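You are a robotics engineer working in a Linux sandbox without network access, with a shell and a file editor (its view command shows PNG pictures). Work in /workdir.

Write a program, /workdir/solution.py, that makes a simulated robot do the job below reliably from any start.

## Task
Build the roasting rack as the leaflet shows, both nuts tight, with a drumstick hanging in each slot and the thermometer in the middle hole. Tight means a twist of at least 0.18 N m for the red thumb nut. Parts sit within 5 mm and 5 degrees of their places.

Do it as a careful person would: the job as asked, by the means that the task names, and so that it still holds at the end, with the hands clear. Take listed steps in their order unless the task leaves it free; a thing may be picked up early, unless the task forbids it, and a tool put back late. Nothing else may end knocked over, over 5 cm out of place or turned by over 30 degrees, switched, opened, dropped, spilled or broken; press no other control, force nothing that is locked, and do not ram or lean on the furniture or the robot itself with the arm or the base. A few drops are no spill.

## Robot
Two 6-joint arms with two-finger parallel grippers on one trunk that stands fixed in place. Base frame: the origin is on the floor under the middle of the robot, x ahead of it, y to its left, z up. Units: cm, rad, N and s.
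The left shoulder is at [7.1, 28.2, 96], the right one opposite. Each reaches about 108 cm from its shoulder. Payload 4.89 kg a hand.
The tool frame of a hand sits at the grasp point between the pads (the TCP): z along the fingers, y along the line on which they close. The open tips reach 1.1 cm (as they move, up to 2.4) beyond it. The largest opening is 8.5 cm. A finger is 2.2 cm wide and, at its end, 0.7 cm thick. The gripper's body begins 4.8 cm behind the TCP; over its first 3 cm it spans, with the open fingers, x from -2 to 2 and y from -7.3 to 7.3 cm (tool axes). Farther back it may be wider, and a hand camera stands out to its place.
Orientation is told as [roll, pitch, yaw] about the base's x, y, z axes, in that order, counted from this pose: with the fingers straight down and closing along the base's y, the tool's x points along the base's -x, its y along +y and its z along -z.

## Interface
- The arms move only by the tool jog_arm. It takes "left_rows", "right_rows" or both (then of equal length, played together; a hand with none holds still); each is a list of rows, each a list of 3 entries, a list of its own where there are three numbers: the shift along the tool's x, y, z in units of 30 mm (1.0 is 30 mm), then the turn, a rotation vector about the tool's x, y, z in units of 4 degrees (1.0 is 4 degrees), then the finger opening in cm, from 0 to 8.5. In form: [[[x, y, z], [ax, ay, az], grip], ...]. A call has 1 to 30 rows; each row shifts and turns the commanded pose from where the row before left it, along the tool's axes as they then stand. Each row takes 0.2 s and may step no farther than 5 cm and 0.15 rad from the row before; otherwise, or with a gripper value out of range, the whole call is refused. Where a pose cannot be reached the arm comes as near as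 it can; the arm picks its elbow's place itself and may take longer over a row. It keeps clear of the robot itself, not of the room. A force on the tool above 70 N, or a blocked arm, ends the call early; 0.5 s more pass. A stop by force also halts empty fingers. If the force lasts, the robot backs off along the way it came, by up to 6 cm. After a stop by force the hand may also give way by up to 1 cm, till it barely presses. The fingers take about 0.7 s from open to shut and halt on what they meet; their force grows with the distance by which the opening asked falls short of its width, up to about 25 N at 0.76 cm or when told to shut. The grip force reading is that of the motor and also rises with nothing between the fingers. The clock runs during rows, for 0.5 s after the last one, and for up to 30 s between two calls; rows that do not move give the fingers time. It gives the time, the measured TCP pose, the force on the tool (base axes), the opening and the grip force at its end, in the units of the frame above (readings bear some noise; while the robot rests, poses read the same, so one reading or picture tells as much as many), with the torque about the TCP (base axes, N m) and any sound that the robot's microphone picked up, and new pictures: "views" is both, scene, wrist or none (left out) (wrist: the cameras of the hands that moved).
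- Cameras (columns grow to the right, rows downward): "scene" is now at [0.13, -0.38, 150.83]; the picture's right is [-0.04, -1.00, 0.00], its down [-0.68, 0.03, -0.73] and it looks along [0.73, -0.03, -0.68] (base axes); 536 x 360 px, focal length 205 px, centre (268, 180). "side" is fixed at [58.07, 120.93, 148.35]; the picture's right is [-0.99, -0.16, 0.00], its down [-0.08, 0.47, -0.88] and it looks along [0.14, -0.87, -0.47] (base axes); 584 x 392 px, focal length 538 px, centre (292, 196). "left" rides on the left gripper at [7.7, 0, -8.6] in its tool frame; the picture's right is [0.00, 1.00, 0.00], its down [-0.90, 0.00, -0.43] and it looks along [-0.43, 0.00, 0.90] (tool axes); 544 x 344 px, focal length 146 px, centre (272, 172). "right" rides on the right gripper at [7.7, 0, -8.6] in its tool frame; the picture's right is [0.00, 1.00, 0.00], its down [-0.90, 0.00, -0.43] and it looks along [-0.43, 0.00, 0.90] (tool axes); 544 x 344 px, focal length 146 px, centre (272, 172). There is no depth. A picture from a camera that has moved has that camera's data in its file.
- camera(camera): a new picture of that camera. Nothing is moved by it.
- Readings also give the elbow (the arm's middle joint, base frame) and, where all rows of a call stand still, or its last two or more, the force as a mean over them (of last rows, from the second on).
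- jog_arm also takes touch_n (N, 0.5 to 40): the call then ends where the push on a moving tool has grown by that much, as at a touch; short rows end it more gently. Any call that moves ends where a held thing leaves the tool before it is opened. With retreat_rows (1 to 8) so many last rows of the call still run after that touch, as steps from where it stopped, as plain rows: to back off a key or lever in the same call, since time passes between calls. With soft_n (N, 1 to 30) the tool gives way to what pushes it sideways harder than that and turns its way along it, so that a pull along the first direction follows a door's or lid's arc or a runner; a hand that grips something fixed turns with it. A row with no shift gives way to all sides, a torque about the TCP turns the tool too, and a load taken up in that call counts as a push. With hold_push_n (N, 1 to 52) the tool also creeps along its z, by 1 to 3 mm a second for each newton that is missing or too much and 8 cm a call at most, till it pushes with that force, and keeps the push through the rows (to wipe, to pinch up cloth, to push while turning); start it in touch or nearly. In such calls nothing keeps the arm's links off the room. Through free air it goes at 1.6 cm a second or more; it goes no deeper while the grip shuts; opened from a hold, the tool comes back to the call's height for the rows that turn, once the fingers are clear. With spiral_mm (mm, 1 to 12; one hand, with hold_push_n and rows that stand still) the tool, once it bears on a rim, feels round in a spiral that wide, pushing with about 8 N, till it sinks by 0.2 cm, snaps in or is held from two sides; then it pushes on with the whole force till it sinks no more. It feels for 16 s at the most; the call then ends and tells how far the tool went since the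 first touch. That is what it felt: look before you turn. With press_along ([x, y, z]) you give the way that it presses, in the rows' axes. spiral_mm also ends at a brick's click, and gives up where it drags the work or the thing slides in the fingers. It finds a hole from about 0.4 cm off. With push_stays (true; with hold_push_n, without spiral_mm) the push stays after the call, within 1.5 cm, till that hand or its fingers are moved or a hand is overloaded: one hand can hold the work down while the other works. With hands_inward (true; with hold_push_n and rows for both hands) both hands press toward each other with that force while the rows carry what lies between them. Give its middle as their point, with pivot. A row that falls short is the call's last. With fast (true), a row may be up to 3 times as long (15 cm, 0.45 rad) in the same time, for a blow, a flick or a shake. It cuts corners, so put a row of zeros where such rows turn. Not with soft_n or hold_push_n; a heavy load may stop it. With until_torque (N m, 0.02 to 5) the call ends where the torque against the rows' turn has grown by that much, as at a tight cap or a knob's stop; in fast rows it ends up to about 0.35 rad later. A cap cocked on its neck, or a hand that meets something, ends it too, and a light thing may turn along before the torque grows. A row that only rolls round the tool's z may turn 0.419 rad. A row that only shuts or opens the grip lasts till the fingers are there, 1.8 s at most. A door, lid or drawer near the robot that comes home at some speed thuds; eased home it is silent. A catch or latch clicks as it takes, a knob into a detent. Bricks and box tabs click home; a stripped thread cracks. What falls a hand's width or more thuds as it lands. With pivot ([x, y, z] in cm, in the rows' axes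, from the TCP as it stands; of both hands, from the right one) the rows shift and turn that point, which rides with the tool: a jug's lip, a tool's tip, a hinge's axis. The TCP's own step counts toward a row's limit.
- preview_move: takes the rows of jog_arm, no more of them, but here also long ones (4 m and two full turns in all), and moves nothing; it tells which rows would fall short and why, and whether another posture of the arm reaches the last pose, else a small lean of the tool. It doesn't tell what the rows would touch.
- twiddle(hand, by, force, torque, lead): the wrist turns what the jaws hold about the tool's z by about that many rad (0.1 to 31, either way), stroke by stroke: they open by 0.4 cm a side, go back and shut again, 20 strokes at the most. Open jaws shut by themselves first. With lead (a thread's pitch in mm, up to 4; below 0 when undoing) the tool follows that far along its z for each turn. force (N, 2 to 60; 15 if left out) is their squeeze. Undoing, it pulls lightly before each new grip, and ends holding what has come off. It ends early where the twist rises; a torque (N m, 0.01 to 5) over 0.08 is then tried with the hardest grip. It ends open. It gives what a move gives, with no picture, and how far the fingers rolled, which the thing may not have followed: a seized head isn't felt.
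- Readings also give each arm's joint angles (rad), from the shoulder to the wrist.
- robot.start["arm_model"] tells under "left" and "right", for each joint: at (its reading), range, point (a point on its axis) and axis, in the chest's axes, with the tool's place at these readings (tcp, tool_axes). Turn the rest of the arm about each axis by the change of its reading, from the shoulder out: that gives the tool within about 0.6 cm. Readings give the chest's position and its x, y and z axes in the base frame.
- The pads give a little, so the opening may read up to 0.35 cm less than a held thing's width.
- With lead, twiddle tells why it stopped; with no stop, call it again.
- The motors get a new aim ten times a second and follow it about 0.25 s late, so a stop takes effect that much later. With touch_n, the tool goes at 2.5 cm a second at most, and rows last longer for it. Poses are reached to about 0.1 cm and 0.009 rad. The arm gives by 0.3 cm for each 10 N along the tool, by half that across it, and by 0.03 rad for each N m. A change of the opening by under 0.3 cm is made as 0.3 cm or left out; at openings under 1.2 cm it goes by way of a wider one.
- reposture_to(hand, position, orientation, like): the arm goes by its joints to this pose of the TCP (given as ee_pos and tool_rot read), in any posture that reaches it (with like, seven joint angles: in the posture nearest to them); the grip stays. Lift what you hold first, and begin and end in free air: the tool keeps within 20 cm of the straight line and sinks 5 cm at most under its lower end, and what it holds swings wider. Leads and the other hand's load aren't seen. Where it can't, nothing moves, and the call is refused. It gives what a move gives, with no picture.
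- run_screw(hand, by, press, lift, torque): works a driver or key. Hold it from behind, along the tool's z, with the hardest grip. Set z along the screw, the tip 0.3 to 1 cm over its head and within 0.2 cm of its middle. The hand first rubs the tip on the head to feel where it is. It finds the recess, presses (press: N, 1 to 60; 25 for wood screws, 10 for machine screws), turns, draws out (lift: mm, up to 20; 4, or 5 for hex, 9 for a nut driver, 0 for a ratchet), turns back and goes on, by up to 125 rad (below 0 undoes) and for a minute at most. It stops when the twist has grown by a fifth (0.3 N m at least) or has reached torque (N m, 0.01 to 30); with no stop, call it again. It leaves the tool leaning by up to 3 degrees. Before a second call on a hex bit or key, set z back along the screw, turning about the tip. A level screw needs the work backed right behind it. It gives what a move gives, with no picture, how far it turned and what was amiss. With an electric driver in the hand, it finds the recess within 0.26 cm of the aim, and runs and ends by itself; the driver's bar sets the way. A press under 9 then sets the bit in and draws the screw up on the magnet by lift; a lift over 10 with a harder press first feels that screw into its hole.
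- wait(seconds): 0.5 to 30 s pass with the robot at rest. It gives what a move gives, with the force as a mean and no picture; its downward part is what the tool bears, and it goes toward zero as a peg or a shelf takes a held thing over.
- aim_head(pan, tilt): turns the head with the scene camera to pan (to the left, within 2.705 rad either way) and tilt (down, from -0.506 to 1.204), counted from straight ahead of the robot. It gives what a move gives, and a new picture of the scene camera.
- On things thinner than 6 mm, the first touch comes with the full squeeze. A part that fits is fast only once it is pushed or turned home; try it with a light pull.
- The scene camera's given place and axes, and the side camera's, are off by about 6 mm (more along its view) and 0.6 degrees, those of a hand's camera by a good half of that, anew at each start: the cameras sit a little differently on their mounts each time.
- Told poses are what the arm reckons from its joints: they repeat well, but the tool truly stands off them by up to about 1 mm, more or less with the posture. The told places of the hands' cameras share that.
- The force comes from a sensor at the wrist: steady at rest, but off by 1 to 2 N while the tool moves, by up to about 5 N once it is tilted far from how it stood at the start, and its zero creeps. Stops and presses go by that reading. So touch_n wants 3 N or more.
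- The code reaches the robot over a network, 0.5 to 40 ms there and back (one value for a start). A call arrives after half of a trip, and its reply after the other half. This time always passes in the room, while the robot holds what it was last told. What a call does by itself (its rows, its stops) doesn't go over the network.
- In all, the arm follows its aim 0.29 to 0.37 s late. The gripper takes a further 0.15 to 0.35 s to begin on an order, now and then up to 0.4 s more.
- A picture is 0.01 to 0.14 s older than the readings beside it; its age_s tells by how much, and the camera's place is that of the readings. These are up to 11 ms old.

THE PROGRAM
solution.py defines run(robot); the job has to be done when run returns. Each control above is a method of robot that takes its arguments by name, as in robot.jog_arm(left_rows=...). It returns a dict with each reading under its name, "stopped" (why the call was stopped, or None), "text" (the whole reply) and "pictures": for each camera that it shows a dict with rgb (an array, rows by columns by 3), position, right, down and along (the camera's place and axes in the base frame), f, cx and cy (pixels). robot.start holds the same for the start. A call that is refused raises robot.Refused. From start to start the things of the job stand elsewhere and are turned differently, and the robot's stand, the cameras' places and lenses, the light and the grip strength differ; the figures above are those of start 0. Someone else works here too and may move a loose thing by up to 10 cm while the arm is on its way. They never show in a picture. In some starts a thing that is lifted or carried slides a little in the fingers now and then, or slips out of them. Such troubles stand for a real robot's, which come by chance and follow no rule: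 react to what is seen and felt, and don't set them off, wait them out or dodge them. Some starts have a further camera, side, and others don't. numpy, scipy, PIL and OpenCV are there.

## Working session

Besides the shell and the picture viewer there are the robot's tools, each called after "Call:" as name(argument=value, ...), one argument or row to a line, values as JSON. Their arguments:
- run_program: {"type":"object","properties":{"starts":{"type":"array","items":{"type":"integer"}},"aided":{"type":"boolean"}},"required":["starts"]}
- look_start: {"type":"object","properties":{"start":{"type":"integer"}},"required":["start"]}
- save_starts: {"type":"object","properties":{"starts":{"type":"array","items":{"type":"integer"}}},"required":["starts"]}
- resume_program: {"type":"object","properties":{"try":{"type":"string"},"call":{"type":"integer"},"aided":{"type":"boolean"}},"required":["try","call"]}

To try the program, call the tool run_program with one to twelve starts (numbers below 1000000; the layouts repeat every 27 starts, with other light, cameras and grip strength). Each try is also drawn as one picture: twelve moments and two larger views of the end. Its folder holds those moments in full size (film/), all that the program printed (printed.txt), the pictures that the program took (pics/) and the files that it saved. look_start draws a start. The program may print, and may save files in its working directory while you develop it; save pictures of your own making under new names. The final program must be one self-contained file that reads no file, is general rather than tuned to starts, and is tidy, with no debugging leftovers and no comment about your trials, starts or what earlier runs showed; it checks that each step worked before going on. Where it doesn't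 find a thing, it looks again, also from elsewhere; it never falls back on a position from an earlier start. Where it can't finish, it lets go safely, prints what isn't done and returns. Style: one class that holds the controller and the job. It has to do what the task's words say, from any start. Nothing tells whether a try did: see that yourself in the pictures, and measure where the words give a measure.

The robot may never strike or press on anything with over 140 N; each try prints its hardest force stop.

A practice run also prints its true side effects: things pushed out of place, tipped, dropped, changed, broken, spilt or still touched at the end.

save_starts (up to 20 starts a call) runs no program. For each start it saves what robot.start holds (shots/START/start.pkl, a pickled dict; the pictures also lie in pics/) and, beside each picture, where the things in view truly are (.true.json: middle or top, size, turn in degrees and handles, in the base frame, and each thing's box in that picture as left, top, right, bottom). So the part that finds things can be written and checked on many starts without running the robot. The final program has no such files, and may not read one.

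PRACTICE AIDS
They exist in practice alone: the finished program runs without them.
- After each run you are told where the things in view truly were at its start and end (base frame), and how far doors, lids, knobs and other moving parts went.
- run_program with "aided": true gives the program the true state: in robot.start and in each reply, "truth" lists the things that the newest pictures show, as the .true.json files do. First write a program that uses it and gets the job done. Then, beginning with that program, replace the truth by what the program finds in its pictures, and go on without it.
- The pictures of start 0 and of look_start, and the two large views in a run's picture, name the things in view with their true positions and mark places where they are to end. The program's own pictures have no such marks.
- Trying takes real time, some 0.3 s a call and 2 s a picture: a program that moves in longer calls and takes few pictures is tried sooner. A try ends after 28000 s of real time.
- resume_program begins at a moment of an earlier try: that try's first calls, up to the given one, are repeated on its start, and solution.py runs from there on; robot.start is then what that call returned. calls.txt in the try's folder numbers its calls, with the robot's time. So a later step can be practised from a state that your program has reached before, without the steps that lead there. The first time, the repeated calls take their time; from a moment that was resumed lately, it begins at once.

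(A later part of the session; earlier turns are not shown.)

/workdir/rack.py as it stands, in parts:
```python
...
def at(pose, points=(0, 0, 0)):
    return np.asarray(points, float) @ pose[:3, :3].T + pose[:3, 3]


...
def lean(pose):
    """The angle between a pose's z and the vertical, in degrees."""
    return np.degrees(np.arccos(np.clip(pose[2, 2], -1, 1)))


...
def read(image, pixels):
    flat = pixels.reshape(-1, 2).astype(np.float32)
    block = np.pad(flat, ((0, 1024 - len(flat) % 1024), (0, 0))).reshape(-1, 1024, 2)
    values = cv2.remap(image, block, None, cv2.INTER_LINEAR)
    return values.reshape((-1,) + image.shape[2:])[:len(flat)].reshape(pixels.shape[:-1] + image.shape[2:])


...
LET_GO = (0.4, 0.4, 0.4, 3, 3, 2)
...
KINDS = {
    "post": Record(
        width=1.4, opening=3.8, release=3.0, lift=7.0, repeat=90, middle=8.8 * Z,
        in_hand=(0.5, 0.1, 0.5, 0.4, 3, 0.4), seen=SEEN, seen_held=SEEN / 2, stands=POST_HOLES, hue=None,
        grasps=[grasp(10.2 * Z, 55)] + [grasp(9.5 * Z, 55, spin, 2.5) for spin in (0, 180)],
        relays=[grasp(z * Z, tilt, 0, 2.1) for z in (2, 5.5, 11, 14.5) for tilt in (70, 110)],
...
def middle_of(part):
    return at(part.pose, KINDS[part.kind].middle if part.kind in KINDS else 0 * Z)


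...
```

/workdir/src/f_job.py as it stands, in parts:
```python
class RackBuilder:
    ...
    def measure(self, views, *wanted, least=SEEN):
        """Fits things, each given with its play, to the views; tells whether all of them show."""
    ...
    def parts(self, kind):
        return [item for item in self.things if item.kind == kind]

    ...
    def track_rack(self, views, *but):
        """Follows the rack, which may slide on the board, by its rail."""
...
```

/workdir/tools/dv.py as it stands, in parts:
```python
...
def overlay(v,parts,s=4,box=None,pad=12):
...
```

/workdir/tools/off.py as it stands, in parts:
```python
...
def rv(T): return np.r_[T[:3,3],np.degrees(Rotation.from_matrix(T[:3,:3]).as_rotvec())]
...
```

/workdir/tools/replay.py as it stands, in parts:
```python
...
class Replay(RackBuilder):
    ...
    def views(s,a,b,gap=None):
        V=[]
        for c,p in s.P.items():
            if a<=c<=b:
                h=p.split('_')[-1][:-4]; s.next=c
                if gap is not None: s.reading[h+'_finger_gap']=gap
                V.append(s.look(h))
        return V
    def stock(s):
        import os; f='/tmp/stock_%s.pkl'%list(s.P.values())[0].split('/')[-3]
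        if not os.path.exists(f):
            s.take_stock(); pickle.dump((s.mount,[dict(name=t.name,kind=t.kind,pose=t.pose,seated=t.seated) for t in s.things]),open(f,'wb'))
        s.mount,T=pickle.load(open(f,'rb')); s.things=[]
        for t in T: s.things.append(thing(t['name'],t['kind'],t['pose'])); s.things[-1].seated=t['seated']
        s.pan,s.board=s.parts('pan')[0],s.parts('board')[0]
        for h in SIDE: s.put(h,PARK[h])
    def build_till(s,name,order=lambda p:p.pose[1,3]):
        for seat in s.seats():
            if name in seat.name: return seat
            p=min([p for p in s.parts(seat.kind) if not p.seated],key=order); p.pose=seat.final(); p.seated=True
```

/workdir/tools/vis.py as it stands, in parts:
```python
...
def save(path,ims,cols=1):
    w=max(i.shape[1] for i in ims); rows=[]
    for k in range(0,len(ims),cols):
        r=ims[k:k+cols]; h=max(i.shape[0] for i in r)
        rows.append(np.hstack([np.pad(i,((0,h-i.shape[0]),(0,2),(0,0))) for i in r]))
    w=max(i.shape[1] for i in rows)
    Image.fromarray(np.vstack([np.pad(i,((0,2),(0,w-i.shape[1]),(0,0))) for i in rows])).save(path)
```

```bash
cd /workdir; cat src/e_handling.py; cat src/c_parts.py
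```

```text
def grasp(point, tilt, spin=0, depth=0.0, side=0.0):
    """The tool's pose in a part's axes, with the point so deep and so far aside between the pads."""
    return frame(point, aim(tilt, 0, spin)) @ frame((-side * np.cos(np.radians(spin)), 0, -depth))


def lying(middle, height, pitch=0, step=15):
    """Poses of a part on its side, with the given point of its axis at this height."""
    return [frame(height * Z, turn(Z, a) @ turn(Y, 90 - pitch)) @ frame(-middle * Z) for a in range(0, 360, step)]


# How far a pose may be off before a look, along and about its axes.

FIXED = (0, 0, 0, 0, 0, 0)
LEVEL = (1, 1, 0, 0, 0, 2)
RESTING = (1, 1, 0.03, 0.3, 0.3, 5)
TURNED = (1, 1, 1, 0.3, 0.3, 12)
LOOSE = (1.5, 1.5, 1.5, 12, 12, 12)
STANDING = (0.04, 0.1, 0.02, 0.3, 0.3, 1)
LET_GO = (0.4, 0.4, 0.4, 3, 3, 2)
BUILT = {"socket": (0.3, 0.3, 0.03, 0, 0, 0), "post": (0.12, 0.12, 0, 0.4, 0.4, 0.5),
         "rail": (0.1, 0.1, 0.05, 0.1, 0.3, 0.3)}
MOUNT = (0.4, 0.4, 0.6, 0.4, 0.4, 0.4)

SEEN = 0.25                         # the least support of a thing that is there
MARGIN, ARM_MARGIN = 2.5, 6.0       # kept on the way, to things and between the arms
PARK = {hand: frame((55, 45 * side, 115), aim()) for hand, side in SIDE.items()}
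SOFT_GRIP, LEAST_GRIP = 4.03, 3.94  # the openings between which a drumstick is held without harm
ASKEW = 0.2                         # the slope of the jaws that meets a lying drumstick at its widest
TIGHT = 0.28                        # N m, with some to spare over what the nuts need

# How each kind of part is handled:
#   width, opening, release   its width in the jaws, and their opening to take it and to let it go
#   lift, repeat, middle      the lift that frees it, the angle by which it repeats about its z, its middle
#   in_hand                   its play between the pads, in the tool's axes
#   seen, seen_held           its least support where it lies, and in the hand
#   stands, hue               where the board holds it, or else the colour to seek it by
#   grasps, relays            those that serve to fit it, the best first, and those that only serve to move it
#   stowed, fallen, rests     its poses over the board: in the kit, after a fall, and when put aside

KINDS = {
    "post": Record(
        width=1.4, opening=3.8, release=3.0, lift=7.0, repeat=90, middle=8.8 * Z,
        in_hand=(0.5, 0.1, 0.5, 0.4, 3, 0.4), seen=SEEN, seen_held=SEEN / 2, stands=POST_HOLES, hue=None,
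        grasps=[grasp(10.2 * Z, 55)] + [grasp(9.5 * Z, 55, spin, 2.5) for spin in (0, 180)],
        relays=[grasp(z * Z, tilt, 0, 2.1) for z in (2, 5.5, 11, 14.5) for tilt in (70, 110)],
        stowed=[frame()], fallen=lying(8.8, 1.0, step=10), rests=lying(8.8, 0.7, step=90)),
    "rail": Record(
        width=4.24, opening=4.8, release=4.8, lift=3.0, repeat=360, middle=0 * Z,
        in_hand=(0.5, 0.1, 0.5, 0.4, 4, 0.4), seen=SEEN, seen_held=SEEN / 2, stands=[RAIL_REST], hue=None,
        grasps=[grasp((-3.05, y, 1.25), 40, 180) for y in (0, -5.64, 5.64)],
        relays=[], stowed=[frame()], fallen=[frame(2.5 * Z, turn(Z, a)) for a in range(-30, 31, 3)], rests=[]),
    "nut": Record(
        width=2.55, opening=4.4, release=3.8, lift=3.0, repeat=15, middle=0.8 * Z,
        in_hand=(0.2, 0.1, 0.3, 0.4, 1.2, 0.4), seen=0.18, seen_held=0.22, stands=None, hue=(-0.25, 0.25),
        grasps=[grasp(2.65 * Z, 0)],
        relays=[grasp(0.8 * Z, tilt, spin, 2.1, 0.35 * np.sign(90 - tilt))
                for tilt in (25, 45, 135, 155) for spin in (0, 180)] + [grasp(-0.9 * Z, 180)],
        stowed=[frame()] + lying(0.8, 1.3, step=30),
        fallen=[frame(NUT_HEIGHT * Z, turn(Y, 180))] + lying(0.8, 1.15, 35, step=30),
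        rests=[frame(), frame(NUT_HEIGHT * Z, turn(Y, 180))] + lying(0.8, NUT_RADIUS, step=90)),
    "drumstick": Record(
        width=4.2, opening=5.5, release=4.8, lift=4.0, repeat=6, middle=-1.5 * Z,
        in_hand=(0.5, 0.1, 0.5, 0.4, 5, 0.4), seen=SEEN, seen_held=SEEN / 2, stands=None, hue=(0.13, 0.5),
        grasps=[grasp(-2.3 * Z, tilt, 0, 1.3) for tilt in (70, 76, 82)],
        relays=[grasp(-2.3 * Z, tilt, spin, 0.9) for tilt in (95, 115) for spin in (0, 180)],
        stowed=lying(0, 2.5, step=180), fallen=lying(-3, 2.4, -7), rests=lying(-3, 2.15, step=90)),
    "thermometer": Record(
        width=4.16, opening=6.0, release=5.0, lift=8.0, repeat=15, middle=0.65 * Z,
        in_hand=(0.5, 0.1, 0.5, 0.4, 3, 0.4), seen=SEEN, seen_held=SEEN / 2, stands=[PROBE_REST], hue=None,
        grasps=[grasp(0.2 * Z, 35, 0, 2.2, 1.0)],
        relays=[grasp(0.65 * Z, 125, spin, 2.2) for spin in (0, 180)],
        stowed=[frame()], fallen=[frame(DIAL_HEIGHT * Z, turn(Y, 180))] + lying(0, 2.1, 16),
        rests=lying(0, 2.1, 16, step=90)),
}
KIT = (("rail", 1), ("post", 2), ("thermometer", 1), ("drumstick", 6), ("nut", 2))


def thing(name, kind, pose):
    return Record(name=name, kind=kind, pose=pose, shape=OUTLINES.get(kind), play=FIXED, hinge=frame(),
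                  blockers=None, support=0.0, grip=None, seated=False, lost=False, tried=[])


def middle_of(part):
    return at(part.pose, KINDS[part.kind].middle if part.kind in KINDS else 0 * Z)


def fitted(kind, pose, views, play, blockers):
    """A thing of this kind, fitted to the views from this pose on."""
    item = thing(kind, kind, pose)
    item.play, item.blockers, item.hinge = play, blockers, inv(pose) @ frame(middle_of(item))
    fit([item], views)
    return item


def nearest(views, point):
    return sorted(views, key=lambda view: norm(at(view.pose) - point))[:6]


def has_colour(part, views, solids, share):
    """Whether at least this share of what shows round the middle of a part's body is of its colour."""
    points = at(part.pose, SOLIDS[part.kind][0, :3]) + 0.5 * np.vstack([np.eye(3), -np.eye(3)])
    votes = [coloured(view, project(view, points)[0], KINDS[part.kind].hue) & ~hidden(at(view.pose), points, solids)
             for view in nearest(views, points[0])]
    tinted, free = np.sum(votes, (0, 2))
    return tinted > share * free


def is_plausible(part, views, solids):
    """Whether a part could be where it seems: clear of other things, and of its own colour."""
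    if clearance(np.r_[middle_of(part), 0][None], solids) < 0.3:
        return False
    sunk_in = clearance(as_balls(placed(SOLIDS[part.kind], part.pose)), solids) < -0.7
    if sunk_in and lean(part.pose) > 30 and len(views) > 1:
        return False
    return not KINDS[part.kind].hue or has_colour(part, views, solids, 0.4)


def toppled_from(pose, spot):
    """A lying post's ends look much alike; its foot is the one nearer to where it stood."""
    reverse = pose @ frame(POST_SHOULDER * Z, turn(Y, 180))
    return min(pose, reverse, key=lambda pose: norm((at(pose) - spot)[:2]))


def variants(kind, poses):
    """All poses that look the same as these, by the part's symmetry."""
    spins = [frame(axes=turn(Z, a)) for a in range(0, 360, KINDS[kind].repeat)]
    return np.array([pose @ spin for pose in poses for spin in spins])


def matched(part, pose):
    """That variant of the pose which is nearest to the part's own."""
    return min(variants(part.kind, [pose]), key=lambda variant: apart(variant, part.pose))


def apart(a, b):
    """A measure of the way between two poses, in cm."""
    return norm(at(a) - at(b)) + 12 * norm(swing(a, b))


def backed(pose, distance):
    return pose @ frame(-distance * Z)


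def straight(hand, start, end, step, angle=0.12):
    """The straight way for this hand, turning the long way round where the wrist's stop demands it."""
    poses = between(start, end, step, angle)
    rolls = posture(hand, np.concatenate([start[None], poses]))[1]
    windings = int(round((rolls[-1] - np.unwrap(rolls)[-1]) / (2 * np.pi)))
    return between(start, end, step, angle, windings) if windings else poses


# The parts of the kit, in cm. Each outline is given in the part's own axes, with x away
# from the side marked FRONT and z up as the part stands in the finished rack.

BOARD, BOARD_THICKNESS = (18.5, 44.0), 1.4
POST_HOLES = np.array([(-12.5, 31.5, 0.4), (-12.5, 38.5, 0.4)])      # the board's stands for the parts
PROBE_REST, RAIL_REST = np.array([-12.5, -38.5, 7.5]), np.array([14.1, 0, 1.8])
TRAY = (7.8, 10.0, 1.5)
POST_SPAN = 18.62                   # from the rack's middle to a socket
SOCKET_DEPTH = 3.2
BOARD_LEVEL = -3.6                  # the pan's origin lies between the tops of its sockets
POST_SHOULDER, POST_LENGTH = 16.5, 17.6
RAIL_THICKNESS, STUD = 0.4, 0.7     # the stud stands out of the rail by that much
RAIL_LEVEL = POST_SHOULDER + RAIL_THICKNESS - SOCKET_DEPTH
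RAIL_FRONT, RAIL_BACK, RAIL_END = -2.97, 2.73, 20.15
SLOTS = (-14.17, -8.5, -2.83, 2.83, 8.5, 14.17)
SLOT_END = -0.5
PROBE_HOLE = np.array([1.62, 0.0, 0.0])
NUT_RADIUS, NUT_HEIGHT, NUT_BORE = 1.27, 1.6, 0.28
COLLAR_RADIUS, COLLAR_HEIGHT = 0.78, 0.48
DIAL_RADIUS, DIAL_HEIGHT, PROBE_LENGTH = 2.1, 1.3, 6.8
MEAT = ((-6.33, 0), (-6.24, 0.8), (-5.73, 1.58), (-5, 1.94), (-4, 2.09), (-2.7, 2.09), (-1.5, 2.0),
        (-0.5, 1.75), (0.5, 1.39), (1.5, 1.0), (2.8, 0.64))
BONE = ((3.0, 0.62), (4.7, 0.62))
KNUCKLE = ((4.9, 0.8), (5.02, 1.08), (5.25, 1.22), (5.6, 1.23), (6.0, 0.97), (6.3, 0.45), (6.37, 0))


def socket_outline(eye, y=0.0):
    return face(rectangle(1.46, 1.46, (0, y)), 0, 0.25, GREY)


def sockets_outline(eye):
    return np.vstack([socket_outline(eye, y) for y in (-POST_SPAN, POST_SPAN)])


def pan_outline(eye):
    walls = prism(eye, rectangle(7.45, 20.9, (0.3, 0)), BOARD_LEVEL, -1.9, 1.5, 9, -GREY)
    return np.vstack([walls[(np.abs(walls[:, 0]) < 6) | (np.abs(walls[:, 1]) < 19)], sockets_outline(eye)[::3]])


def board_outline(eye):
    return face(rectangle(*BOARD), 0, 2.5, GREY)


def tray_outline(eye):
    return prism(eye, rectangle(*TRAY[:2]), 0, TRAY[2], 1.2, 9, -GREY)


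def post_outline(eye):
    """The origin is the middle of the foot."""
    stud = cylinder(eye, 0.27, POST_SHOULDER + 0.2, POST_LENGTH, 0.25)
    return np.vstack([prism(eye, rectangle(0.7, 0.7), 0, POST_SHOULDER, 0.22, 0.7),
                      stud[stud[:, 2] > POST_SHOULDER + 0.3]])


def shaft_outline(eye):
    """The two sides of a short length of post."""
    edges = prism(eye, rectangle(0.7, 0.7), -0.3, 0.3, 9, 0.2)
    return edges[np.abs(edges[:, 5]) > 0.9]


def rail_outline(eye):
    """The origin is on the top face, midway between the holes for the studs."""
    corners = [(RAIL_FRONT, -RAIL_END), (RAIL_BACK, -RAIL_END), (RAIL_BACK, RAIL_END), (RAIL_FRONT, RAIL_END)]
    for y in SLOTS[::-1]:
        corners += [(RAIL_FRONT, y + 1.1), (RAIL_FRONT + 0.6, y + 0.7), (SLOT_END, y + 0.7),
                    (SLOT_END, y - 0.7), (RAIL_FRONT + 0.6, y - 0.7), (RAIL_FRONT, y - 1.1)]
    near, far = (0, -RAIL_THICKNESS) if eye[2] > 0 else (-RAIL_THICKNESS, 0)
    rim = face(np.array(corners), near, 0.5)
    rim = rim[(np.abs(rim[:, 4]) < 0.9) | (np.arange(len(rim)) % 2 == 0)]
    walls = rim[np.sum((eye - rim[:, :3]) * rim[:, 6:9], 1) > 0]
    walls[:, 2] = far
    holes = [circle(y * Y + near * Z, 0.4, 12) for y in (-POST_SPAN, POST_SPAN)]
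    return np.vstack([rim, walls, circle(PROBE_HOLE + near * Z, 0.35, 10)] + holes)


def nut_outline(eye):
    """The origin is the middle of the underside."""
    disc = cylinder(eye, NUT_RADIUS, COLLAR_HEIGHT, NUT_HEIGHT, 0.3, RED)
    collar = cylinder(eye, COLLAR_RADIUS, 0, COLLAR_HEIGHT, 0.3, RED)
    outlines = [beside(eye, disc, COLLAR_RADIUS, 0), beside(eye, collar, NUT_RADIUS, COLLAR_HEIGHT)]
    if abs(unit(eye)[2]) > 0.5:
        outlines.append(circle(Z * NUT_HEIGHT * (eye[2] > 0), NUT_BORE, 8, -GREY))
    return np.vstack(outlines)


def nut_faces(eye, rays):
    """A number for the face of the nut that each ray meets first; 0 where it misses."""
    points = eye + rays[..., None, :] * (norm(eye) + np.arange(-2.4, 2.4, 0.04))[:, None]
    ring = np.digitize(norm(points[..., :2], axis=-1), (NUT_BORE, COLLAR_RADIUS, NUT_RADIUS))
    cell = 4 * ring + np.digitize(points[..., 2], (0, COLLAR_HEIGHT, NUT_HEIGHT))
    first = np.isin(cell, (5, 6, 10)).argmax(-1)[..., None]
    into, out_of = (np.take_along_axis(cell, first - k, -1)[..., 0] for k in (0, 1))
    return np.where(first[..., 0] > 0, 16 * into + out_of, 0)


def drumstick_outline(eye):
    return np.vstack([lathe(eye, MEAT, 0.4, RED), lathe(eye, BONE, 0.4), lathe(eye, KNUCKLE, 0.3)])


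def dial_outline(eye):
    """The origin is the middle of the dial's underside."""
    body = cylinder(eye, DIAL_RADIUS, 0, DIAL_HEIGHT, 0.35)
    if eye[2] < DIAL_HEIGHT:
        return body
    return np.vstack([body[body[:, 2] < DIAL_HEIGHT], circle(DIAL_HEIGHT * Z, DIAL_RADIUS, 36)])


def thermometer_outline(eye):
    probe = cylinder(eye, 0.2, -PROBE_LENGTH, 0, 0.25)
    return np.vstack([dial_outline(eye), probe if eye[2] < 0 else beside(eye, probe, DIAL_RADIUS, 0)])


def dish(x, half_x, half_y, floor, height):
    walls = [box((x + s * (half_x - 0.3), 0, floor + height / 2), (0.3, half_y, height / 2)) for s in (-1, 1)]
    walls += [box((x, s * (half_y - 0.3), floor + height / 2), (half_x, 0.3, height / 2)) for s in (-1, 1)]
    return np.vstack(walls + [box((x, 0, floor), (half_x, half_y, 0.3))])


OUTLINES = {"pan": pan_outline, "socket": socket_outline, "board": board_outline, "tray": tray_outline,
            "post": post_outline, "rail": rail_outline, "nut": nut_outline, "drumstick": drumstick_outline,
            "thermometer": thermometer_outline}
SOLIDS = {
    "pan": dish(0.3, 7.5, 21, BOARD_LEVEL, 1.7),
    "socket": box((0, 0, -1.8), (1.45, 1.45, 1.75)),
    "board": np.vstack([box((0, 0, -2), BOARD + (2,)), box((0, 0, -BOARD_THICKNESS - 20), (90, 150, 20)),
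                        box((BOARD[0] + 13, 0, 10), (8, 24, 15))]),          # with the table and the leaflet
    "stands": np.vstack([box(POST_HOLES.mean(0) + 1.9 * Z, (2.6, 6.8, 2.3)),
                         box(PROBE_REST - 3.8 * Z, (2.5, 2.5, 3.7)),
                         *(box(RAIL_REST + (0, y, -1.1), (3, 0.6, 0.6)) for y in (-10.5, 10.5))]),
    "tray": dish(0, TRAY[0], TRAY[1], 0, TRAY[2]),
    "post": np.vstack([box((0, 0, 8.25), (0.7, 0.7, 8.25)), box((0, 0, 17), (0, 0, 0.35), 0.27)]),
    "rail": box((-0.12, 0, -0.2), (2.85, RAIL_END, 0.2)),
    "nut": box((0, 0, 0.8), (0.5, 0.5, 0.1), 0.7),
    "drumstick": np.vstack([box((0, 0, -3), (0, 0, 1.2), 2.1), box((0, 0, 0), radius=1.6),
                            box((0, 0, 3), (0, 0, 2), 0.7), box((0, 0, 5.5), radius=1.0)]),
    "thermometer": np.vstack([box((0, 0, 0.65), (1.3, 1.3, 0.05), 0.65), box((0, 0, -3.4), (0, 0, 3.2), 0.2)]),
}
```

```bash
cd /workdir; cat tools/off.py; cat tools/calls.py; ls runs | tail -12; sed -n '500,545p' runs/048_start210/calls.txt | cut -c1-160
```

```text
"offline replay helpers; exec after building"
import sys,glob,pickle,time,numpy as np,cv2
from PIL import Image
for _f in sorted(glob.glob('/workdir/src/[a-z]_*.py')): exec(compile(open(_f).read(),_f,'exec'))
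np.set_printoptions(precision=2,suppress=True,linewidth=170)
def load(d): return pickle.load(open('/workdir/runs/%s/log.pkl'%d,'rb'))
def mk(v,told=False):
    raw=cv2.imdecode(v['png'],1); t=v['told']
    pose=frame(t['position'],Rotation.from_matrix(np.column_stack([t[k] for k in('right','down','along')])).as_matrix()) if told else v['pose'].copy()
    return Record(raw=raw,rgb=cv2.GaussianBlur(raw.astype(np.float32)/255,(0,0),.6),slopes={},trusted=False,f=v['f'],centre=v['centre'],pose=pose,
        free=np.unpackbits(v['free'])[:np.prod(v['shape'])].reshape(v['shape']).astype(np.float32),other_arm=v['other_arm'],v=v,camera=v['camera'],tag=v.get('tag'))
def unsnap(s,pose=None):
    t=thing(s['name'],s['kind'],s['pose'].copy() if pose is None else pose.copy()); t.play,t.hinge,t.blockers,t.support=s['play'],s['hinge'],s['blockers'],s['support']
    if s['shape'] in globals(): t.shape=globals()[s['shape']]
    return t
def rv(T): return np.r_[T[:3,3],np.degrees(Rotation.from_matrix(T[:3,:3]).as_rotvec())]
def overlay(v,parts,s=4,box=None,pad=12,dots=True):
    px=[draw(v,p.shape,p.pose,p.blockers)[1] for p in parts]; a=np.vstack(px+[project(v,np.array([middle_of(p) for p in parts]))[0]]) if px else None
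    H,W=v.raw.shape[:2]
    l,t,r,b=box or (int(np.clip(a[:,0].min()-pad,0,W-20)),int(np.clip(a[:,1].min()-pad,0,H-20)),int(np.clip(a[:,0].max()+pad,20,W)),int(np.clip(a[:,1].max()+pad,20,H)))
    if s>20: s=min(10,s/max(r-l,b-t))
    im=cv2.resize(v.raw[t:b,l:r],None,fx=s,fy=s,interpolation=cv2.INTER_CUBIC)
    for a in px*dots:
        for q,f in zip(a,read(v.free,a)):
            cv2.circle(im,tuple(np.round(np.clip((q-(l,t)+.5)*s-.5,-9999,9999)).astype(int).tolist()),1 if s>1.5 else 0,(0,255,0) if f>.9 else (255,0,255),-1)
    return im
def save(path,ims,cols=1):
    rows=[]
    for k in range(0,len(ims),cols):
        r=ims[k:k+cols]; h=max(i.shape[0] for i in r)
        rows.append(np.hstack([np.pad(i,((0,h-i.shape[0]),(0,2),(0,0))) for i in r]))
    w=max(i.shape[1] for i in rows)
    Image.fromarray(np.vstack([np.pad(i,((0,2),(0,w-i.shape[1]),(0,0))) for i in rows])).save(path)
TRUE={'post':'post','rail':'rail','nut':'nut','drumstick':'drum','thermometer':'thermo','pan':'pan','tray':'tray'}
def centre_of(t):
    return at(t.pose,{'post':(0,0,8.8),'rail':(-.12,0,-.2),'nut':(0,0,.8),'thermometer':(0,0,-2.75),'pan':(.27,0,-1.8),'tray':(0,0,.95)}.get(t.kind,(0,0,0)))
def err(t,truth):
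    c=centre_of(t); T=[u for u in truth if t.kind in TRUE and TRUE[t.kind] in u['name']]
    return c-min(T,key=lambda u:norm(u['centre']-c))['centre'] if T else np.full(3,np.nan)
def plane(v,T,ar,br,s,g=1):
    u=np.arange(ar[0],ar[1],np.sign(ar[1]-ar[0])/s); w=np.arange(br[0],br[1],np.sign(br[1]-br[0])/s)
    P=at(T,np.stack([*np.meshgrid(u,w),np.zeros((len(w),len(u)))],-1)); px=project(v,P)[0].astype(np.float32)
    im=cv2.remap(v.raw,px,None,cv2.INTER_CUBIC).copy()
    if g:
        for k in np.arange(np.ceil(min(ar)/g)*g,max(ar),g):
            x=min(int(round(abs(k-ar[0])*s)),im.shape[1]-1); im[::6,x]=(0,255,0); cv2.putText(im,'%g'%k,(x+1,10),0,.35,(255,255,0))
        for k in np.arange(np.ceil(min(br)/g)*g,max(br),g):
            y=min(int(round(abs(k-br[0])*s)),im.shape[0]-1); im[y,::6]=(0,255,0); cv2.putText(im,'%g'%k,(1,y-1),0,.35,(255,255,0))
    return im
def job():
    return RackBuilder(Record(start={},Refused=KeyError))
"calls.py RUN from to [cols] [scale]: montage of the pictures of those calls -> v/a.png"
import sys,glob,json,cv2,numpy as np,os
def pics(run):
    calls=[l.split() for l in open(f'/workdir/runs/{run}/calls.txt')]
    cams=[int(c[0]) for c in calls if c[0].isdigit() and c[3]=='camera']
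    P=sorted([p for p in glob.glob(f'/workdir/runs/{run}/pics/*.png') if not os.path.basename(p).startswith('000')],key=lambda p:int(os.path.basename(p).split('_')[0]))
    assert len(P)==len(cams),(len(P),len(cams))
    return dict(zip(cams,P))
if __name__=='__main__':
    run,a,b=sys.argv[1],int(sys.argv[2]),int(sys.argv[3]); cols=int(sys.argv[4]) if len(sys.argv)>4 else 2; sc=float(sys.argv[5]) if len(sys.argv)>5 else 1
    ims=[]
    for c,p in pics(run).items():
        if a<=c<=b:
            im=cv2.resize(cv2.imread(p),None,fx=sc,fy=sc,interpolation=cv2.INTER_CUBIC if sc>1 else cv2.INTER_AREA); j=json.load(open(p[:-4]+'.json'))
            cv2.putText(im,f'{c} {os.path.basename(p)}',(4,16),0,.55,(0,255,255),2); ims.append(im); print(c,p[-14:],np.round(j['position'],2),np.round(j['along'],2) if 'along' in j else list(j))
    while len(ims)%cols: ims.append(0*ims[0])
    cv2.imwrite('/workdir/v/a.png',np.vstack([np.hstack(ims[i:i+cols]) for i in range(0,len(ims),cols)]))
047_start315
047_start317
047_start319
047_start323
048_start208
048_start209
048_start210
048_start211
048_start212
048_start213
048_start214
048_start215
500 1218.0 s wait
501 1218.1 s camera
502 1219.9 s jog_arm
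503 1221.0 s wait
504 1221.0 s camera
505 1222.0 s wait
506 1222.1 s camera
507 1223.7 s jog_arm
508 1227.2 s jog_arm
509 1228.3 s wait
510 1228.3 s camera
511 1229.4 s wait
512 1229.4 s camera
513 1233.2 s jog_arm
514 1234.6 s jog_arm
515 1235.6 s wait
516 1237.3 s jog_arm
517 1238.9 s jog_arm
518 1239.9 s wait
519 1244.1 s jog_arm
520 1245.5 s jog_arm
521 1249.0 s jog_arm
522 1250.9 s jog_arm
523 1256.0 s jog_arm
524 1257.0 s wait
525 1257.1 s camera
526 1258.1 s wait
527 1258.2 s camera
528 1263.0 s jog_arm
529 1266.6 s jog_arm
530 1267.6 s wait
531 1267.7 s camera
532 1273.8 s jog_arm
533 1274.8 s wait
534 1274.8 s camera
535 1280.2 s jog_arm
536 1282.0 s jog_arm
537 1283.0 s wait
538 1283.0 s camera
539 1285.3 s jog_arm
540 1286.3 s wait
541 1286.4 s camera
542 1288.2 s jog_arm
543 1289.2 s wait
544 1289.2 s camera
545 1291.0 s jog_arm
```

```bash
cd /workdir; cat > /tmp/r210.py <<'E'
exec(open('/workdir/tools/replay.py').read())
R=Replay('048_start210'); R.stock()
seat=R.build_till('slot 1')
print(seat.name, rv(seat.final()))
part=[p for p in R.parts('drumstick') if not p.seated][0]
V=R.views(524,539,gap=4.8)
R.track_rack(V[:2],part)
print('rail',rv(R.parts('rail')[0].pose))
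ims=[]
for grp in (V[:2],V[2:],V[:1],V[1:2],V[2:3],V[3:4],V[4:5]):
    part.pose=seat.final()
    ok=R.measure(grp,(part,LET_GO),least=0)
    print([v.call for v in grp],round(part.support,3),at(inv(seat.final()),middle_of(part))-KINDS['drumstick'].middle,lean(inv(seat.final())@part.pose),[ (round(float(v.rgb.mean()),2), round(float(np.percentile(v.rgb,90)),2)) for v in grp])
part.pose=seat.final()
R.measure(V,(part,LET_GO),least=0)
for v in V: ims.append(overlay(v,[part],s=330))
save('/workdir/v/a.png',ims,3)
E
python /tmp/r210.py
```

```text
the drumstick in slot 1 [88.1  -8.25 87.88  0.    0.   -0.02]
rail [88.51  6.01 92.78 -0.   -0.   -1.18]
[525, 527] 0.241 [0.23 0.07 0.02] 1.2890463688937224 [(0.28, 0.53), (0.5, 0.89)]
[531, 534, 538] 0.216 [ 0.3   0.1  -0.11] 0.8030190628152971 [(0.25, 0.55), (0.25, 0.51), (0.28, 0.52)]
[525] 0.338 [ 0.33  0.09 -0.19] 0.6424235498091396 [(0.28, 0.53)]
[527] 0.419 [0.12 0.28 0.34] 2.4626251173713283 [(0.5, 0.89)]
[531] 0.196 [-0.03 -0.08 -0.05] 2.458045306803698 [(0.25, 0.55)]
[534] 0.25 [-0.04  0.49  0.02] 4.816498790714116 [(0.25, 0.51)]
[538] 0.249 [ 0.13 -0.27  0.02] 2.82804334517062 [(0.28, 0.52)]
```

View /workdir/v/a.png

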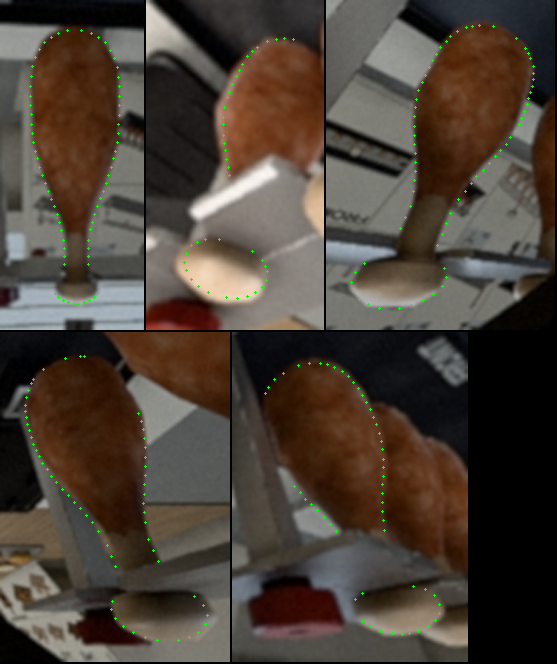

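```bash
cd /workdir; cat > /tmp/br.py <<'E'
import glob,cv2,numpy as np,os
rows=[]
for d in sorted(glob.glob('/workdir/runs/04[1678]_*')):
    out=[]
    for h in ('left','right'):
        P=sorted(glob.glob(d+f'/pics/*_{h}.png'),key=lambda p:int(os.path.basename(p).split('_')[0]))
        if len(P)<9: continue
        A=np.array([cv2.imread(p)/255 for p in P[1:9]])
        sd=np.median([np.median(np.abs(a-cv2.GaussianBlur(a,(0,0),1.5)))*1.48 for a in A])
        per=[np.percentile(cv2.imread(p).max(-1)/255,95) for p in P[::6]]
        out.append('%s mean %.2f p90 %.2f p98 %.2f noise %.4f bgr %s  p95 range %.2f-%.2f'%(h[0],A.mean(),np.percentile(A,90),np.percentile(A,98),sd,np.round(A.mean((0,1,2))/A.mean(),2),min(per),max(per)))
    print(os.path.basename(d),' | '.join(out))
E
python /tmp/br.py
```

```text
041_start200 l mean 0.41 p90 0.78 p98 0.94 noise 0.0081 bgr [1.02 1.02 0.96]  p95 range 0.89-0.99 | r mean 0.48 p90 0.90 p98 1.00 noise 0.0144 bgr [0.89 1.   1.1 ]  p95 range 0.83-1.00
041_start201 l mean 0.40 p90 0.80 p98 0.94 noise 0.0086 bgr [0.96 1.   1.04]  p95 range 0.87-0.99 | r mean 0.43 p90 0.82 p98 0.98 noise 0.0095 bgr [0.9  0.99 1.11]  p95 range 0.86-1.00
041_start202 l mean 0.42 p90 0.80 p98 0.95 noise 0.0127 bgr [0.9  1.01 1.09]  p95 range 0.85-1.00 | r mean 0.44 p90 0.87 p98 1.00 noise 0.0086 bgr [0.86 1.02 1.12]  p95 range 0.81-1.00
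041_start203 l mean 0.42 p90 0.81 p98 0.96 noise 0.0124 bgr [0.91 0.99 1.1 ]  p95 range 0.84-1.00 | r mean 0.41 p90 0.76 p98 0.93 noise 0.0103 bgr [0.88 1.   1.12]  p95 range 0.78-1.00
041_start204 l mean 0.42 p90 0.82 p98 0.98 noise 0.0094 bgr [0.91 1.01 1.08]  p95 range 0.82-0.96 | r mean 0.42 p90 0.79 p98 0.94 noise 0.0092 bgr [0.82 1.   1.18]  p95 range 0.86-1.00
041_start205 l mean 0.45 p90 0.88 p98 1.00 noise 0.0073 bgr [0.95 1.   1.04]  p95 range 0.88-1.00 | r mean 0.40 p90 0.77 p98 0.90 noise 0.0072 bgr [0.89 0.98 1.13]  p95 range 0.73-1.00
041_start206 l mean 0.43 p90 0.81 p98 0.98 noise 0.0094 bgr [0.97 0.99 1.04]  p95 range 0.82-1.00 | r mean 0.43 p90 0.84 p98 0.97 noise 0.0117 bgr [0.95 1.   1.04]  p95 range 0.77-1.00
041_start207 l mean 0.42 p90 0.82 p98 0.96 noise 0.0071 bgr [0.89 1.01 1.1 ]  p95 range 0.84-0.99 | r mean 0.42 p90 0.81 p98 0.99 noise 0.0109 bgr [0.84 1.01 1.15]  p95 range 0.84-1.00
046_start305 l mean 0.35 p90 0.67 p98 0.82 noise 0.0115 bgr [0.91 1.01 1.08]  p95 range 0.69-0.95 | r mean 0.47 p90 0.87 p98 1.00 noise 0.0088 bgr [0.89 1.01 1.1 ]  p95 range 0.85-1.00
046_start306 l mean 0.40 p90 0.77 p98 0.95 noise 0.0081 bgr [0.96 0.99 1.05]  p95 range 0.74-0.96 | r mean 0.39 p90 0.75 p98 0.90 noise 0.0082 bgr [0.9  0.98 1.12]  p95 range 0.67-0.98
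046_start307 l mean 0.46 p90 0.86 p98 1.00 noise 0.0057 bgr [0.99 1.01 1.  ]  p95 range 0.95-1.00 | r mean 0.42 p90 0.80 p98 0.93 noise 0.0142 bgr [0.96 1.01 1.03]  p95 range 0.73-0.99
046_start308 l mean 0.44 p90 0.82 p98 0.98 noise 0.0054 bgr [0.89 0.99 1.12]  p95 range 0.87-1.00 | r mean 0.44 p90 0.83 p98 0.95 noise 0.0095 bgr [0.9 1.  1.1]  p95 range 0.80-1.00
046_start309 l mean 0.42 p90 0.81 p98 0.96 noise 0.0065 bgr [0.99 1.   1.01]  p95 range 0.84-1.00 | r mean 0.43 p90 0.82 p98 0.97 noise 0.0088 bgr [0.9  0.98 1.12]  p95 range 0.87-1.00
046_start310 l mean 0.49 p90 0.89 p98 1.00 noise 0.0070 bgr [0.92 1.01 1.08]  p95 range 0.91-1.00 | r mean 0.43 p90 0.80 p98 0.93 noise 0.0127 bgr [0.85 1.   1.15]  p95 range 0.77-0.99
046_start311 l mean 0.49 p90 0.91 p98 1.00 noise 0.0055 bgr [0.93 1.01 1.07]  p95 range 0.90-1.00 | r mean 0.50 p90 0.92 p98 1.00 noise 0.0087 bgr [0.88 1.   1.12]  p95 range 0.91-1.00
046_start312 l mean 0.41 p90 0.79 p98 0.93 noise 0.0059 bgr [0.95 1.   1.06]  p95 range 0.84-1.00 | r mean 0.42 p90 0.81 p98 0.94 noise 0.0088 bgr [0.89 1.   1.12]  p95 range 0.78-1.00
047_start306 l mean 0.40 p90 0.77 p98 0.95 noise 0.0081 bgr [0.96 0.99 1.05]  p95 range 0.74-1.00 | r mean 0.39 p90 0.75 p98 0.90 noise 0.0082 bgr [0.9  0.98 1.12]  p95 range 0.70-1.00
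047_start309 l mean 0.42 p90 0.81 p98 0.96 noise 0.0065 bgr [0.99 1.   1.01]  p95 range 0.85-1.00 | r mean 0.43 p90 0.82 p98 0.97 noise 0.0089 bgr [0.9  0.98 1.12]  p95 range 0.89-1.00
047_start310 l mean 0.48 p90 0.89 p98 1.00 noise 0.0070 bgr [0.92 1.01 1.08]  p95 range 0.87-1.00 | r mean 0.42 p90 0.79 p98 0.91 noise 0.0126 bgr [0.85 1.   1.15]  p95 range 0.84-1.00
047_start311 l mean 0.47 p90 0.88 p98 1.00 noise 0.0055 bgr [0.93 1.01 1.07]  p95 range 0.93-1.00 | r mean 0.49 p90 0.91 p98 1.00 noise 0.0087 bgr [0.88 1.   1.12]  p95 range 0.87-1.00
047_start315 l mean 0.43 p90 0.83 p98 0.98 noise 0.0078 bgr [0.9  1.   1.09]  p95 range 0.85-1.00 | r mean 0.44 p90 0.88 p98 1.00 noise 0.0085 bgr [0.89 1.01 1.1 ]  p95 range 0.84-1.00
047_start317 l mean 0.41 p90 0.79 p98 0.93 noise 0.0054 bgr [0.87 1.02 1.11]  p95 range 0.82-1.00 | r mean 0.48 p90 0.93 p98 1.00 noise 0.0085 bgr [0.85 1.01 1.14]  p95 range 0.99-1.00
047_start319 l mean 0.45 p90 0.87 p98 0.98 noise 0.0128 bgr [0.95 1.   1.05]  p95 range 0.89-1.00 | r mean 0.47 p90 0.88 p98 1.00 noise 0.0088 bgr [0.92 1.   1.08]  p95 range 0.85-1.00
047_start323 l mean 0.45 p90 0.87 p98 1.00 noise 0.0063 bgr [0.93 0.99 1.08]  p95 range 0.93-1.00 | r mean 0.44 p90 0.84 p98 0.94 noise 0.0079 bgr [0.88 1.   1.13]  p95 range 0.87-1.00
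048_start208 l mean 0.40 p90 0.79 p98 0.99 noise 0.0122 bgr [0.85 0.99 1.16]  p95 range 0.79-1.00 | r mean 0.44 p90 0.84 p98 0.97 noise 0.0144 bgr [0.87 1.   1.13]  p95 range 0.85-1.00
048_start209 l mean 0.37 p90 0.72 p98 0.88 noise 0.0083 bgr [0.94 1.   1.06]  p95 range 0.75-1.00 | r mean 0.41 p90 0.79 p98 0.93 noise 0.0126 bgr [0.91 1.01 1.08]  p95 range 0.69-1.00
048_start210 l mean 0.43 p90 0.84 p98 0.98 noise 0.0083 bgr [0.93 1.   1.07]  p95 range 0.87-1.00 | r mean 0.31 p90 0.59 p98 0.69 noise 0.0083 bgr [0.9  1.01 1.09]  p95 range 0.61-0.74
048_start211 l mean 0.44 p90 0.84 p98 1.00 noise 0.0113 bgr [0.9  1.01 1.09]  p95 range 0.87-1.00 | r mean 0.42 p90 0.83 p98 1.00 noise 0.0081 bgr [0.79 0.99 1.22]  p95 range 0.95-1.00
048_start212 l mean 0.51 p90 0.95 p98 1.00 noise 0.0128 bgr [0.99 0.98 1.03]  p95 range 0.96-1.00 | r mean 0.45 p90 0.85 p98 0.98 noise 0.0145 bgr [0.99 0.99 1.02]  p95 range 0.89-1.00
048_start213 l mean 0.49 p90 0.92 p98 1.00 noise 0.0062 bgr [0.93 1.   1.07]  p95 range 0.90-1.00 | r mean 0.49 p90 0.91 p98 1.00 noise 0.0137 bgr [0.91 1.   1.09]  p95 range 0.93-1.00
048_start214 l mean 0.40 p90 0.78 p98 0.94 noise 0.0063 bgr [0.97 0.98 1.05]  p95 range 0.80-1.00 | r mean 0.40 p90 0.78 p98 0.89 noise 0.0102 bgr [0.91 0.98 1.11]  p95 range 0.76-0.93
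048_start215 l mean 0.43 p90 0.80 p98 0.87 noise 0.0100 bgr [0.91 1.01 1.09]  p95 range 0.76-0.99 | r mean 0.50 p90 0.89 p98 0.98 noise 0.0128 bgr [0.87 1.01 1.12]  p95 range 0.93-1.00
```

```bash
cd /workdir; cat tools/devtail.py; cat tools/railfit.py; cat tools/build.py
```

```text
# ---- dev wrapper ----
import pickle, time, traceback, copy
np.set_printoptions(precision=2,suppress=True,linewidth=170)
TRUE={'post':('post',8.8),'rail':('rail',None),'nut':('nut',.8),'drumstick':('drum',0),'thermometer':('thermo',-2.75),'pan':('pan',None),'socket':('pan',None),'tray':('tray',None)}
DEV=Record(truth=[],log=[],out=[],views=[],job=None,t0=time.time(),depth=0)
def say(*a):
    DEV.out.append('%6.1f '%DEV.job.reading['time']+'  '*DEV.depth+' '.join(str(x) for x in a))
def centre_of(t):
    return at(t.pose,{'post':(0,0,8.8),'rail':(-.12,0,-.2),'nut':(0,0,.8),'thermometer':(0,0,-2.75),'pan':(.27,0,-1.8),'socket':(.27,-18.62*SIDE.get(t.name[:-7],0),-1.8),'tray':(0,0,.95)}.get(t.kind,(0,0,0)))
def versus(t,truth=None):
    truth=DEV.truth if truth is None else truth
    c=centre_of(t); s='%s sup %.2f at %s lean %.1f'%(t.name,t.support,c,lean(t.pose))
    T=[u for u in truth if t.kind in TRUE and TRUE[t.kind][0] in u['name']]
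    if T:
        u=min(T,key=lambda u:norm(u['centre']-c)); s+='/%s E%s'%(u['tilt'],c-u['centre'])
    return s
class Proxy:
    def __init__(s,r): s.r=r; s.start=r.start; s.Refused=r.Refused; s.n=0
    def __getattr__(s,k):
        def f(**a):
            r=getattr(s.r,k)(**a); s.n+=1
            if k=='twiddle': say('twiddle',r[a['hand']+'_ee_pos'],r['stopped'])
            elif k=='camera':
                new=r.get('truth') or []
                DEV.last=r['pictures'][a['camera']]; DEV.new=new
                DEV.truth=new+[u for u in DEV.truth if not any(u['name']==w['name'] and norm(np.subtract(u['centre'],w['centre']))<2.5 for w in new)]
            elif r['stopped'] and 'as much as was asked' not in r['stopped']: say('#%d'%s.n,k,'STOP',r['stopped'][:110])
            return r
        return f
_look=RackBuilder.look
def look(self,camera):
    v=_look(self,camera); v.id=len(DEV.views)
    DEV.views.append(dict(png=cv2.imencode('.png',DEV.last['rgb'])[1],free=np.packbits(v.free>0),shape=v.free.shape,f=v.f,centre=v.centre,pose=v.pose,other_arm=v.other_arm,camera=camera,truth=DEV.new,time=self.reading['time'],call=self.robot.n,told={k:x for k,x in DEV.last.items() if k!='rgb'},
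        tool=self.tool(camera) if camera in SIDE else None,gap=self.gap(camera) if camera in SIDE else None))
    return v
RackBuilder.look=look
_cal=RackBuilder.calibrate
def cal(self,hand,views):
    r=_cal(self,hand,views)
    for v in views: DEV.views[v.id]['pose']=v.pose
    return r
RackBuilder.calibrate=cal
def snap(t): return dict(name=t.name,kind=t.kind,pose=t.pose.copy(),shape=getattr(t.shape,'__name__',None),play=t.play,hinge=t.hinge,blockers=t.blockers,support=t.support)
_measure=RackBuilder.measure
def measure(self,views,*wanted,**kw):
    before=[w[0].pose.copy() for w in wanted]; r=_measure(self,views,*wanted,**kw)
    truth=[u for v in views for u in DEV.views[v.id]['truth']]
    for w,b in zip(wanted,before): say('M%d'%len(DEV.log),versus(w[0],truth),'mv %.2f'%norm(at(b)-at(w[0].pose)))
    DEV.log.append(dict(views=[v.id for v in views],before=before,after=[snap(w[0]) for w in wanted]))
    return r
RackBuilder.measure=measure
_search=RackBuilder.search
def search(self,kind,views,*a,**kw):
    t=time.time(); r=_search(self,kind,views,*a,**kw); truth=[u for v in views for u in DEV.views[v.id]['truth']]
    if kw.get('span')==1.5 or len(views)==1 and kind!='rail': return r
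    if kw.get('span')!=1 or not r: say('search',kind,'%.1fs'%(time.time()-t),len(r))
    for x in r: say('S%d'%len(DEV.log),versus(x,truth))
    DEV.log.append(dict(views=[v.id for v in views],before=[x.pose for x in r],after=[snap(x) for x in r]))
    return r
RackBuilder.search=search
_sf=RackBuilder.search_fallen
def sf(self,kind,views):
    t=time.time(); r=_sf(self,kind,views); truth=[u for v in views for u in DEV.views[v.id]['truth']]
    say('F%d fallen'%len(DEV.log),kind,'%.1fs'%(time.time()-t),len(r))
    for x in sorted(r,key=lambda x:-x.support)[:3]: say('  ',versus(x,truth))
    DEV.log.append(dict(views=[v.id for v in views],before=[x.pose for x in r],after=[snap(x) for x in r],fallen=kind,things=[dict(snap(t),lost=t.lost,seated=t.seated) for t in self.things],survey=[v.id for v in self.survey]))
    return r
RackBuilder.search_fallen=sf
def trace(name,show=lambda s,a,r:''):
    if not hasattr(RackBuilder,name): return
    f=getattr(RackBuilder,name)
    def g(self,*a,**k):
        say('#%d'%self.robot.n,name,*[x if isinstance(x,str) else x.name for x in a if isinstance(x,str) or hasattr(x,'name')]); DEV.depth+=1
        try: r=f(self,*a,**k)
        except (RuntimeError,LookupError) as e:
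            if not getattr(e,'told',0):
                name!='put_down' and say('!!!',e if type(e) in (RuntimeError,LookupError) else traceback.format_exc()); e.told=1; DEV.bad=getattr(DEV,'bad',0)+(name!='put_down')
                if DEV.bad>25: raise Exception('dev: too many troubles')
            raise
        finally: DEV.depth-=1
        t=show(self,a,r)
        if t: say('  ->',t)
        return r
    setattr(RackBuilder,name,g)
def hs(s,h): 
    r=s.reading; return 'p %s F %s T %s gap %s/%s'%(r[h+'_ee_pos'],r[h+'_wrist_force'],r[h+'_torque'],r[h+'_finger_gap'],r[h+'_grasp_force'])
def rv(T): return np.r_[T[:3,3],np.degrees(Rotation.from_matrix(T[:3,:3]).as_rotvec())]
trace('find_pan',lambda s,a,r:versus(s.pan))
trace('calibrate',lambda s,a,r:'%s views %d pan %s'%(rv(s.mount[a[0]]),len(a[1]),at(s.pan.pose)))
trace('feel',lambda s,a,r:'%s short %s %s'%(r,at(a[1])-at(s.tool(a[0])),hs(s,a[0])))
trace('tighten',lambda s,a,r:hs(s,a[0]))
trace('heft',lambda s,a,r:str(r))
_sj=RackBuilder.set_jaws
def sj(s,h,o):
    _sj(s,h,o)
    if 3.5<o<4.3 and o!=3.8: say('jaws %.2f gap %s/%s'%(o,s.gap(h),s.reading[h+'_grasp_force']))
RackBuilder.set_jaws=sj
_inst=RackBuilder.install
def inst(s,seat):
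    s.call('wait',seconds=.5); DEV.snaps[seat.name]=dict(call=s.robot.n,things=[dict(name=t.name,kind=t.kind,pose=t.pose.tolist(),seated=t.seated) for t in s.things],mount={h:m.tolist() for h,m in s.mount.items()},opening=dict(s.opening))
    return _inst(s,seat)
RackBuilder.install=inst; DEV.snaps={}
def peek(s,h,tag):
    s.robot.camera(camera=OTHER[h]); T=DEV.new or []; c=at(s.tool(h))
    d=min([u for u in T if 'drum' in u['name']],key=lambda u:abs(u['centre'][1]-c[1])+abs(u['centre'][2]-88),default=None); r=[u['centre'] for u in T if 'rail' in u['name']]
    if d and r: say('peek',tag,np.subtract(d['centre'],r[0]),'tilt',d['tilt'],'rail',r[0])
def peeked(name):
    f=getattr(RackBuilder,name)
    def g(s,h,*a,**k):
        p=s.held[h]; on=name=='nudge' or (p and p.kind=='drumstick' and lean(p.pose)<30)
        if on and name=='release': peek(s,h,'held')
        r=f(s,h,*a,**k)
        if on: peek(s,h,name)
        return r
    setattr(RackBuilder,name,g)
trace('close_on',lambda s,a,r:hs(s,a[0]))
for n in 'take_stock install take find_again put_down align release start_thread inspect find_rack nudge empty_hands'.split(): trace(n)
_ms=RackBuilder.make_up_slide
def ms(s,h,*a):
    r=_ms(s,h,*a)
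    if r: say('SLID grasp',at(inv(s.held[h].grip)))
    return r
RackBuilder.make_up_slide=ms
_lr=RackBuilder.look_round
def lr(s,p): DEV.round=_lr(s,p); DEV.before=p.pose.copy(); return DEV.round
RackBuilder.look_round=lr
def shown(s,a,r):
    DEV.log.append(dict(views=[v.id for v in DEV.round],before=[DEV.before],after=[dict(snap(a[0]),blockers=s.solids(a[0]))],identify=1))
    return 'I%d %s %s axis %s'%(len(DEV.log)-1,r,versus(a[0],[u for v in DEV.round for u in DEV.views[v.id]['truth']]),a[0].pose[:3,2])
trace('identify',shown)
def run(robot):
    DEV.job=job=RackBuilder(Proxy(robot))
    try: (globals().get('dev_main') or RackBuilder.build)(job)
    except Exception: DEV.out.append(traceback.format_exc()); print(traceback.format_exc()[-200:])
    pickle.dump(dict(snaps=DEV.snaps,views=DEV.views,log=DEV.log,things=[snap(t) for t in job.things],mount=job.mount),open('log.pkl','wb'))
    open('dev.txt','w').write('\n'.join(DEV.out)+'\n')
    print('real %.0f s, robot %.0f s, views %d'%(time.time()-DEV.t0,job.reading['time'],len(DEV.views)))
    for l in DEV.out:
        if 0: print(l[:140])
"railfit.py kind runs..: refits part+rail with outline variants; aim errors"
exec(open('/workdir/tools/off.py').read())
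old=rail_outline
def make(sil=False):
    def outline(eye):
        corners = [(RAIL_FRONT, -RAIL_END), (RAIL_BACK, -RAIL_END), (RAIL_BACK, RAIL_END), (RAIL_FRONT, RAIL_END)]
        for y in SLOTS[::-1]:
            corners += [(RAIL_FRONT, y + 1.1), (RAIL_FRONT + 0.6, y + 0.7), (SLOT_END, y + 0.7),
                        (SLOT_END, y - 0.7), (RAIL_FRONT + 0.6, y - 0.7), (RAIL_FRONT, y - 1.1)]
        near, far = (0, -RAIL_THICKNESS)[::1 if eye[2] > -RAIL_THICKNESS / 2 else -1]
        rim = face(np.array(corners), near, 0.5)
        rim = rim[(np.abs(rim[:, 4]) < 0.9) | (np.arange(len(rim)) % 2 == 0)]
        seen=np.sum((eye - rim[:, :3]) * rim[:, 6:9], 1) > 0
        walls = rim[seen]
        walls[:, 2] = far
        if sil and near<0: rim=rim[~seen]
        holes = [circle(y * Y + near*Z, 0.4, 12) for y in (-POST_SPAN, POST_SPAN)] + [circle(PROBE_HOLE + near*Z, 0.35, 10)]
        return np.vstack([rim, walls] + holes)
    return outline
V={'cur':old}
kind=sys.argv[1]; R={k:[] for k in V}; meta=[]
for run in sum([sorted(glob.glob('/workdir/runs/%s_*/log.pkl'%r)) for r in sys.argv[2:]],[]):
    L=pickle.load(open(run,'rb')); es=L['log']
    for n,e in enumerate(es):
        A=e['after']
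        if not(len(A)==2 and A[0]['kind']==kind and A[1]['kind']=='rail'): continue
        if n+2<len(es) and len(es[n+2]['after'])==2 and es[n+2]['after'][0]['name']==A[0]['name']: continue
        truth=[u for i in e['views'] for u in L['views'][i]['truth']]
        views=[mk(L['views'][i]) for i in e['views']]
        for k,f in V.items():
            OUTLINES['rail']=f
            r=fitted('rail',e['before'][1],views,LEVEL,A[1]['blockers'])
            p,q=unsnap(A[0],e['before'][0]),unsnap(A[1],r.pose); q.shape=f
            fit([p,q],views)
            R[k].append(np.r_[err(r,truth)-err(p,truth),err(q,truth)-err(p,truth),q.support])
        meta.append((run.split('/')[3],n,L['views'][e['views'][0]]['camera'],round(float(at(inv(q.pose),at(p.pose))[1]))))
pickle.dump((meta,R),open('/tmp/railfit_%s.pkl'%kind,'wb'))
for k in V:
    a=np.array(R[k]); ok=~np.isnan(a).any(1)
    for hand in SIDE:
        m=ok&np.array([x[2]==hand for x in meta]); 
        if m.any(): print(k,hand,m.sum(),'mean',a[m].mean(0),'sd',a[m].std(0))
"build.py [dev|final] [extra dev file]: concatenates src into solution.py"
import glob,sys
src=''.join(open(f).read() for f in sorted(glob.glob('/workdir/src/[a-z]_*.py')))
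open('/workdir/rack.py','w').write(src)
mode=sys.argv[1] if len(sys.argv)>1 else 'dev'
if mode=='dev':
    src+='\n\n'+open('/workdir/tools/devtail.py').read()
    for f in sys.argv[2:]: src+='\n\n'+open(f).read()
open('/workdir/solution.py','w').write(src)
print(mode,len(src.splitlines()),'lines')
```

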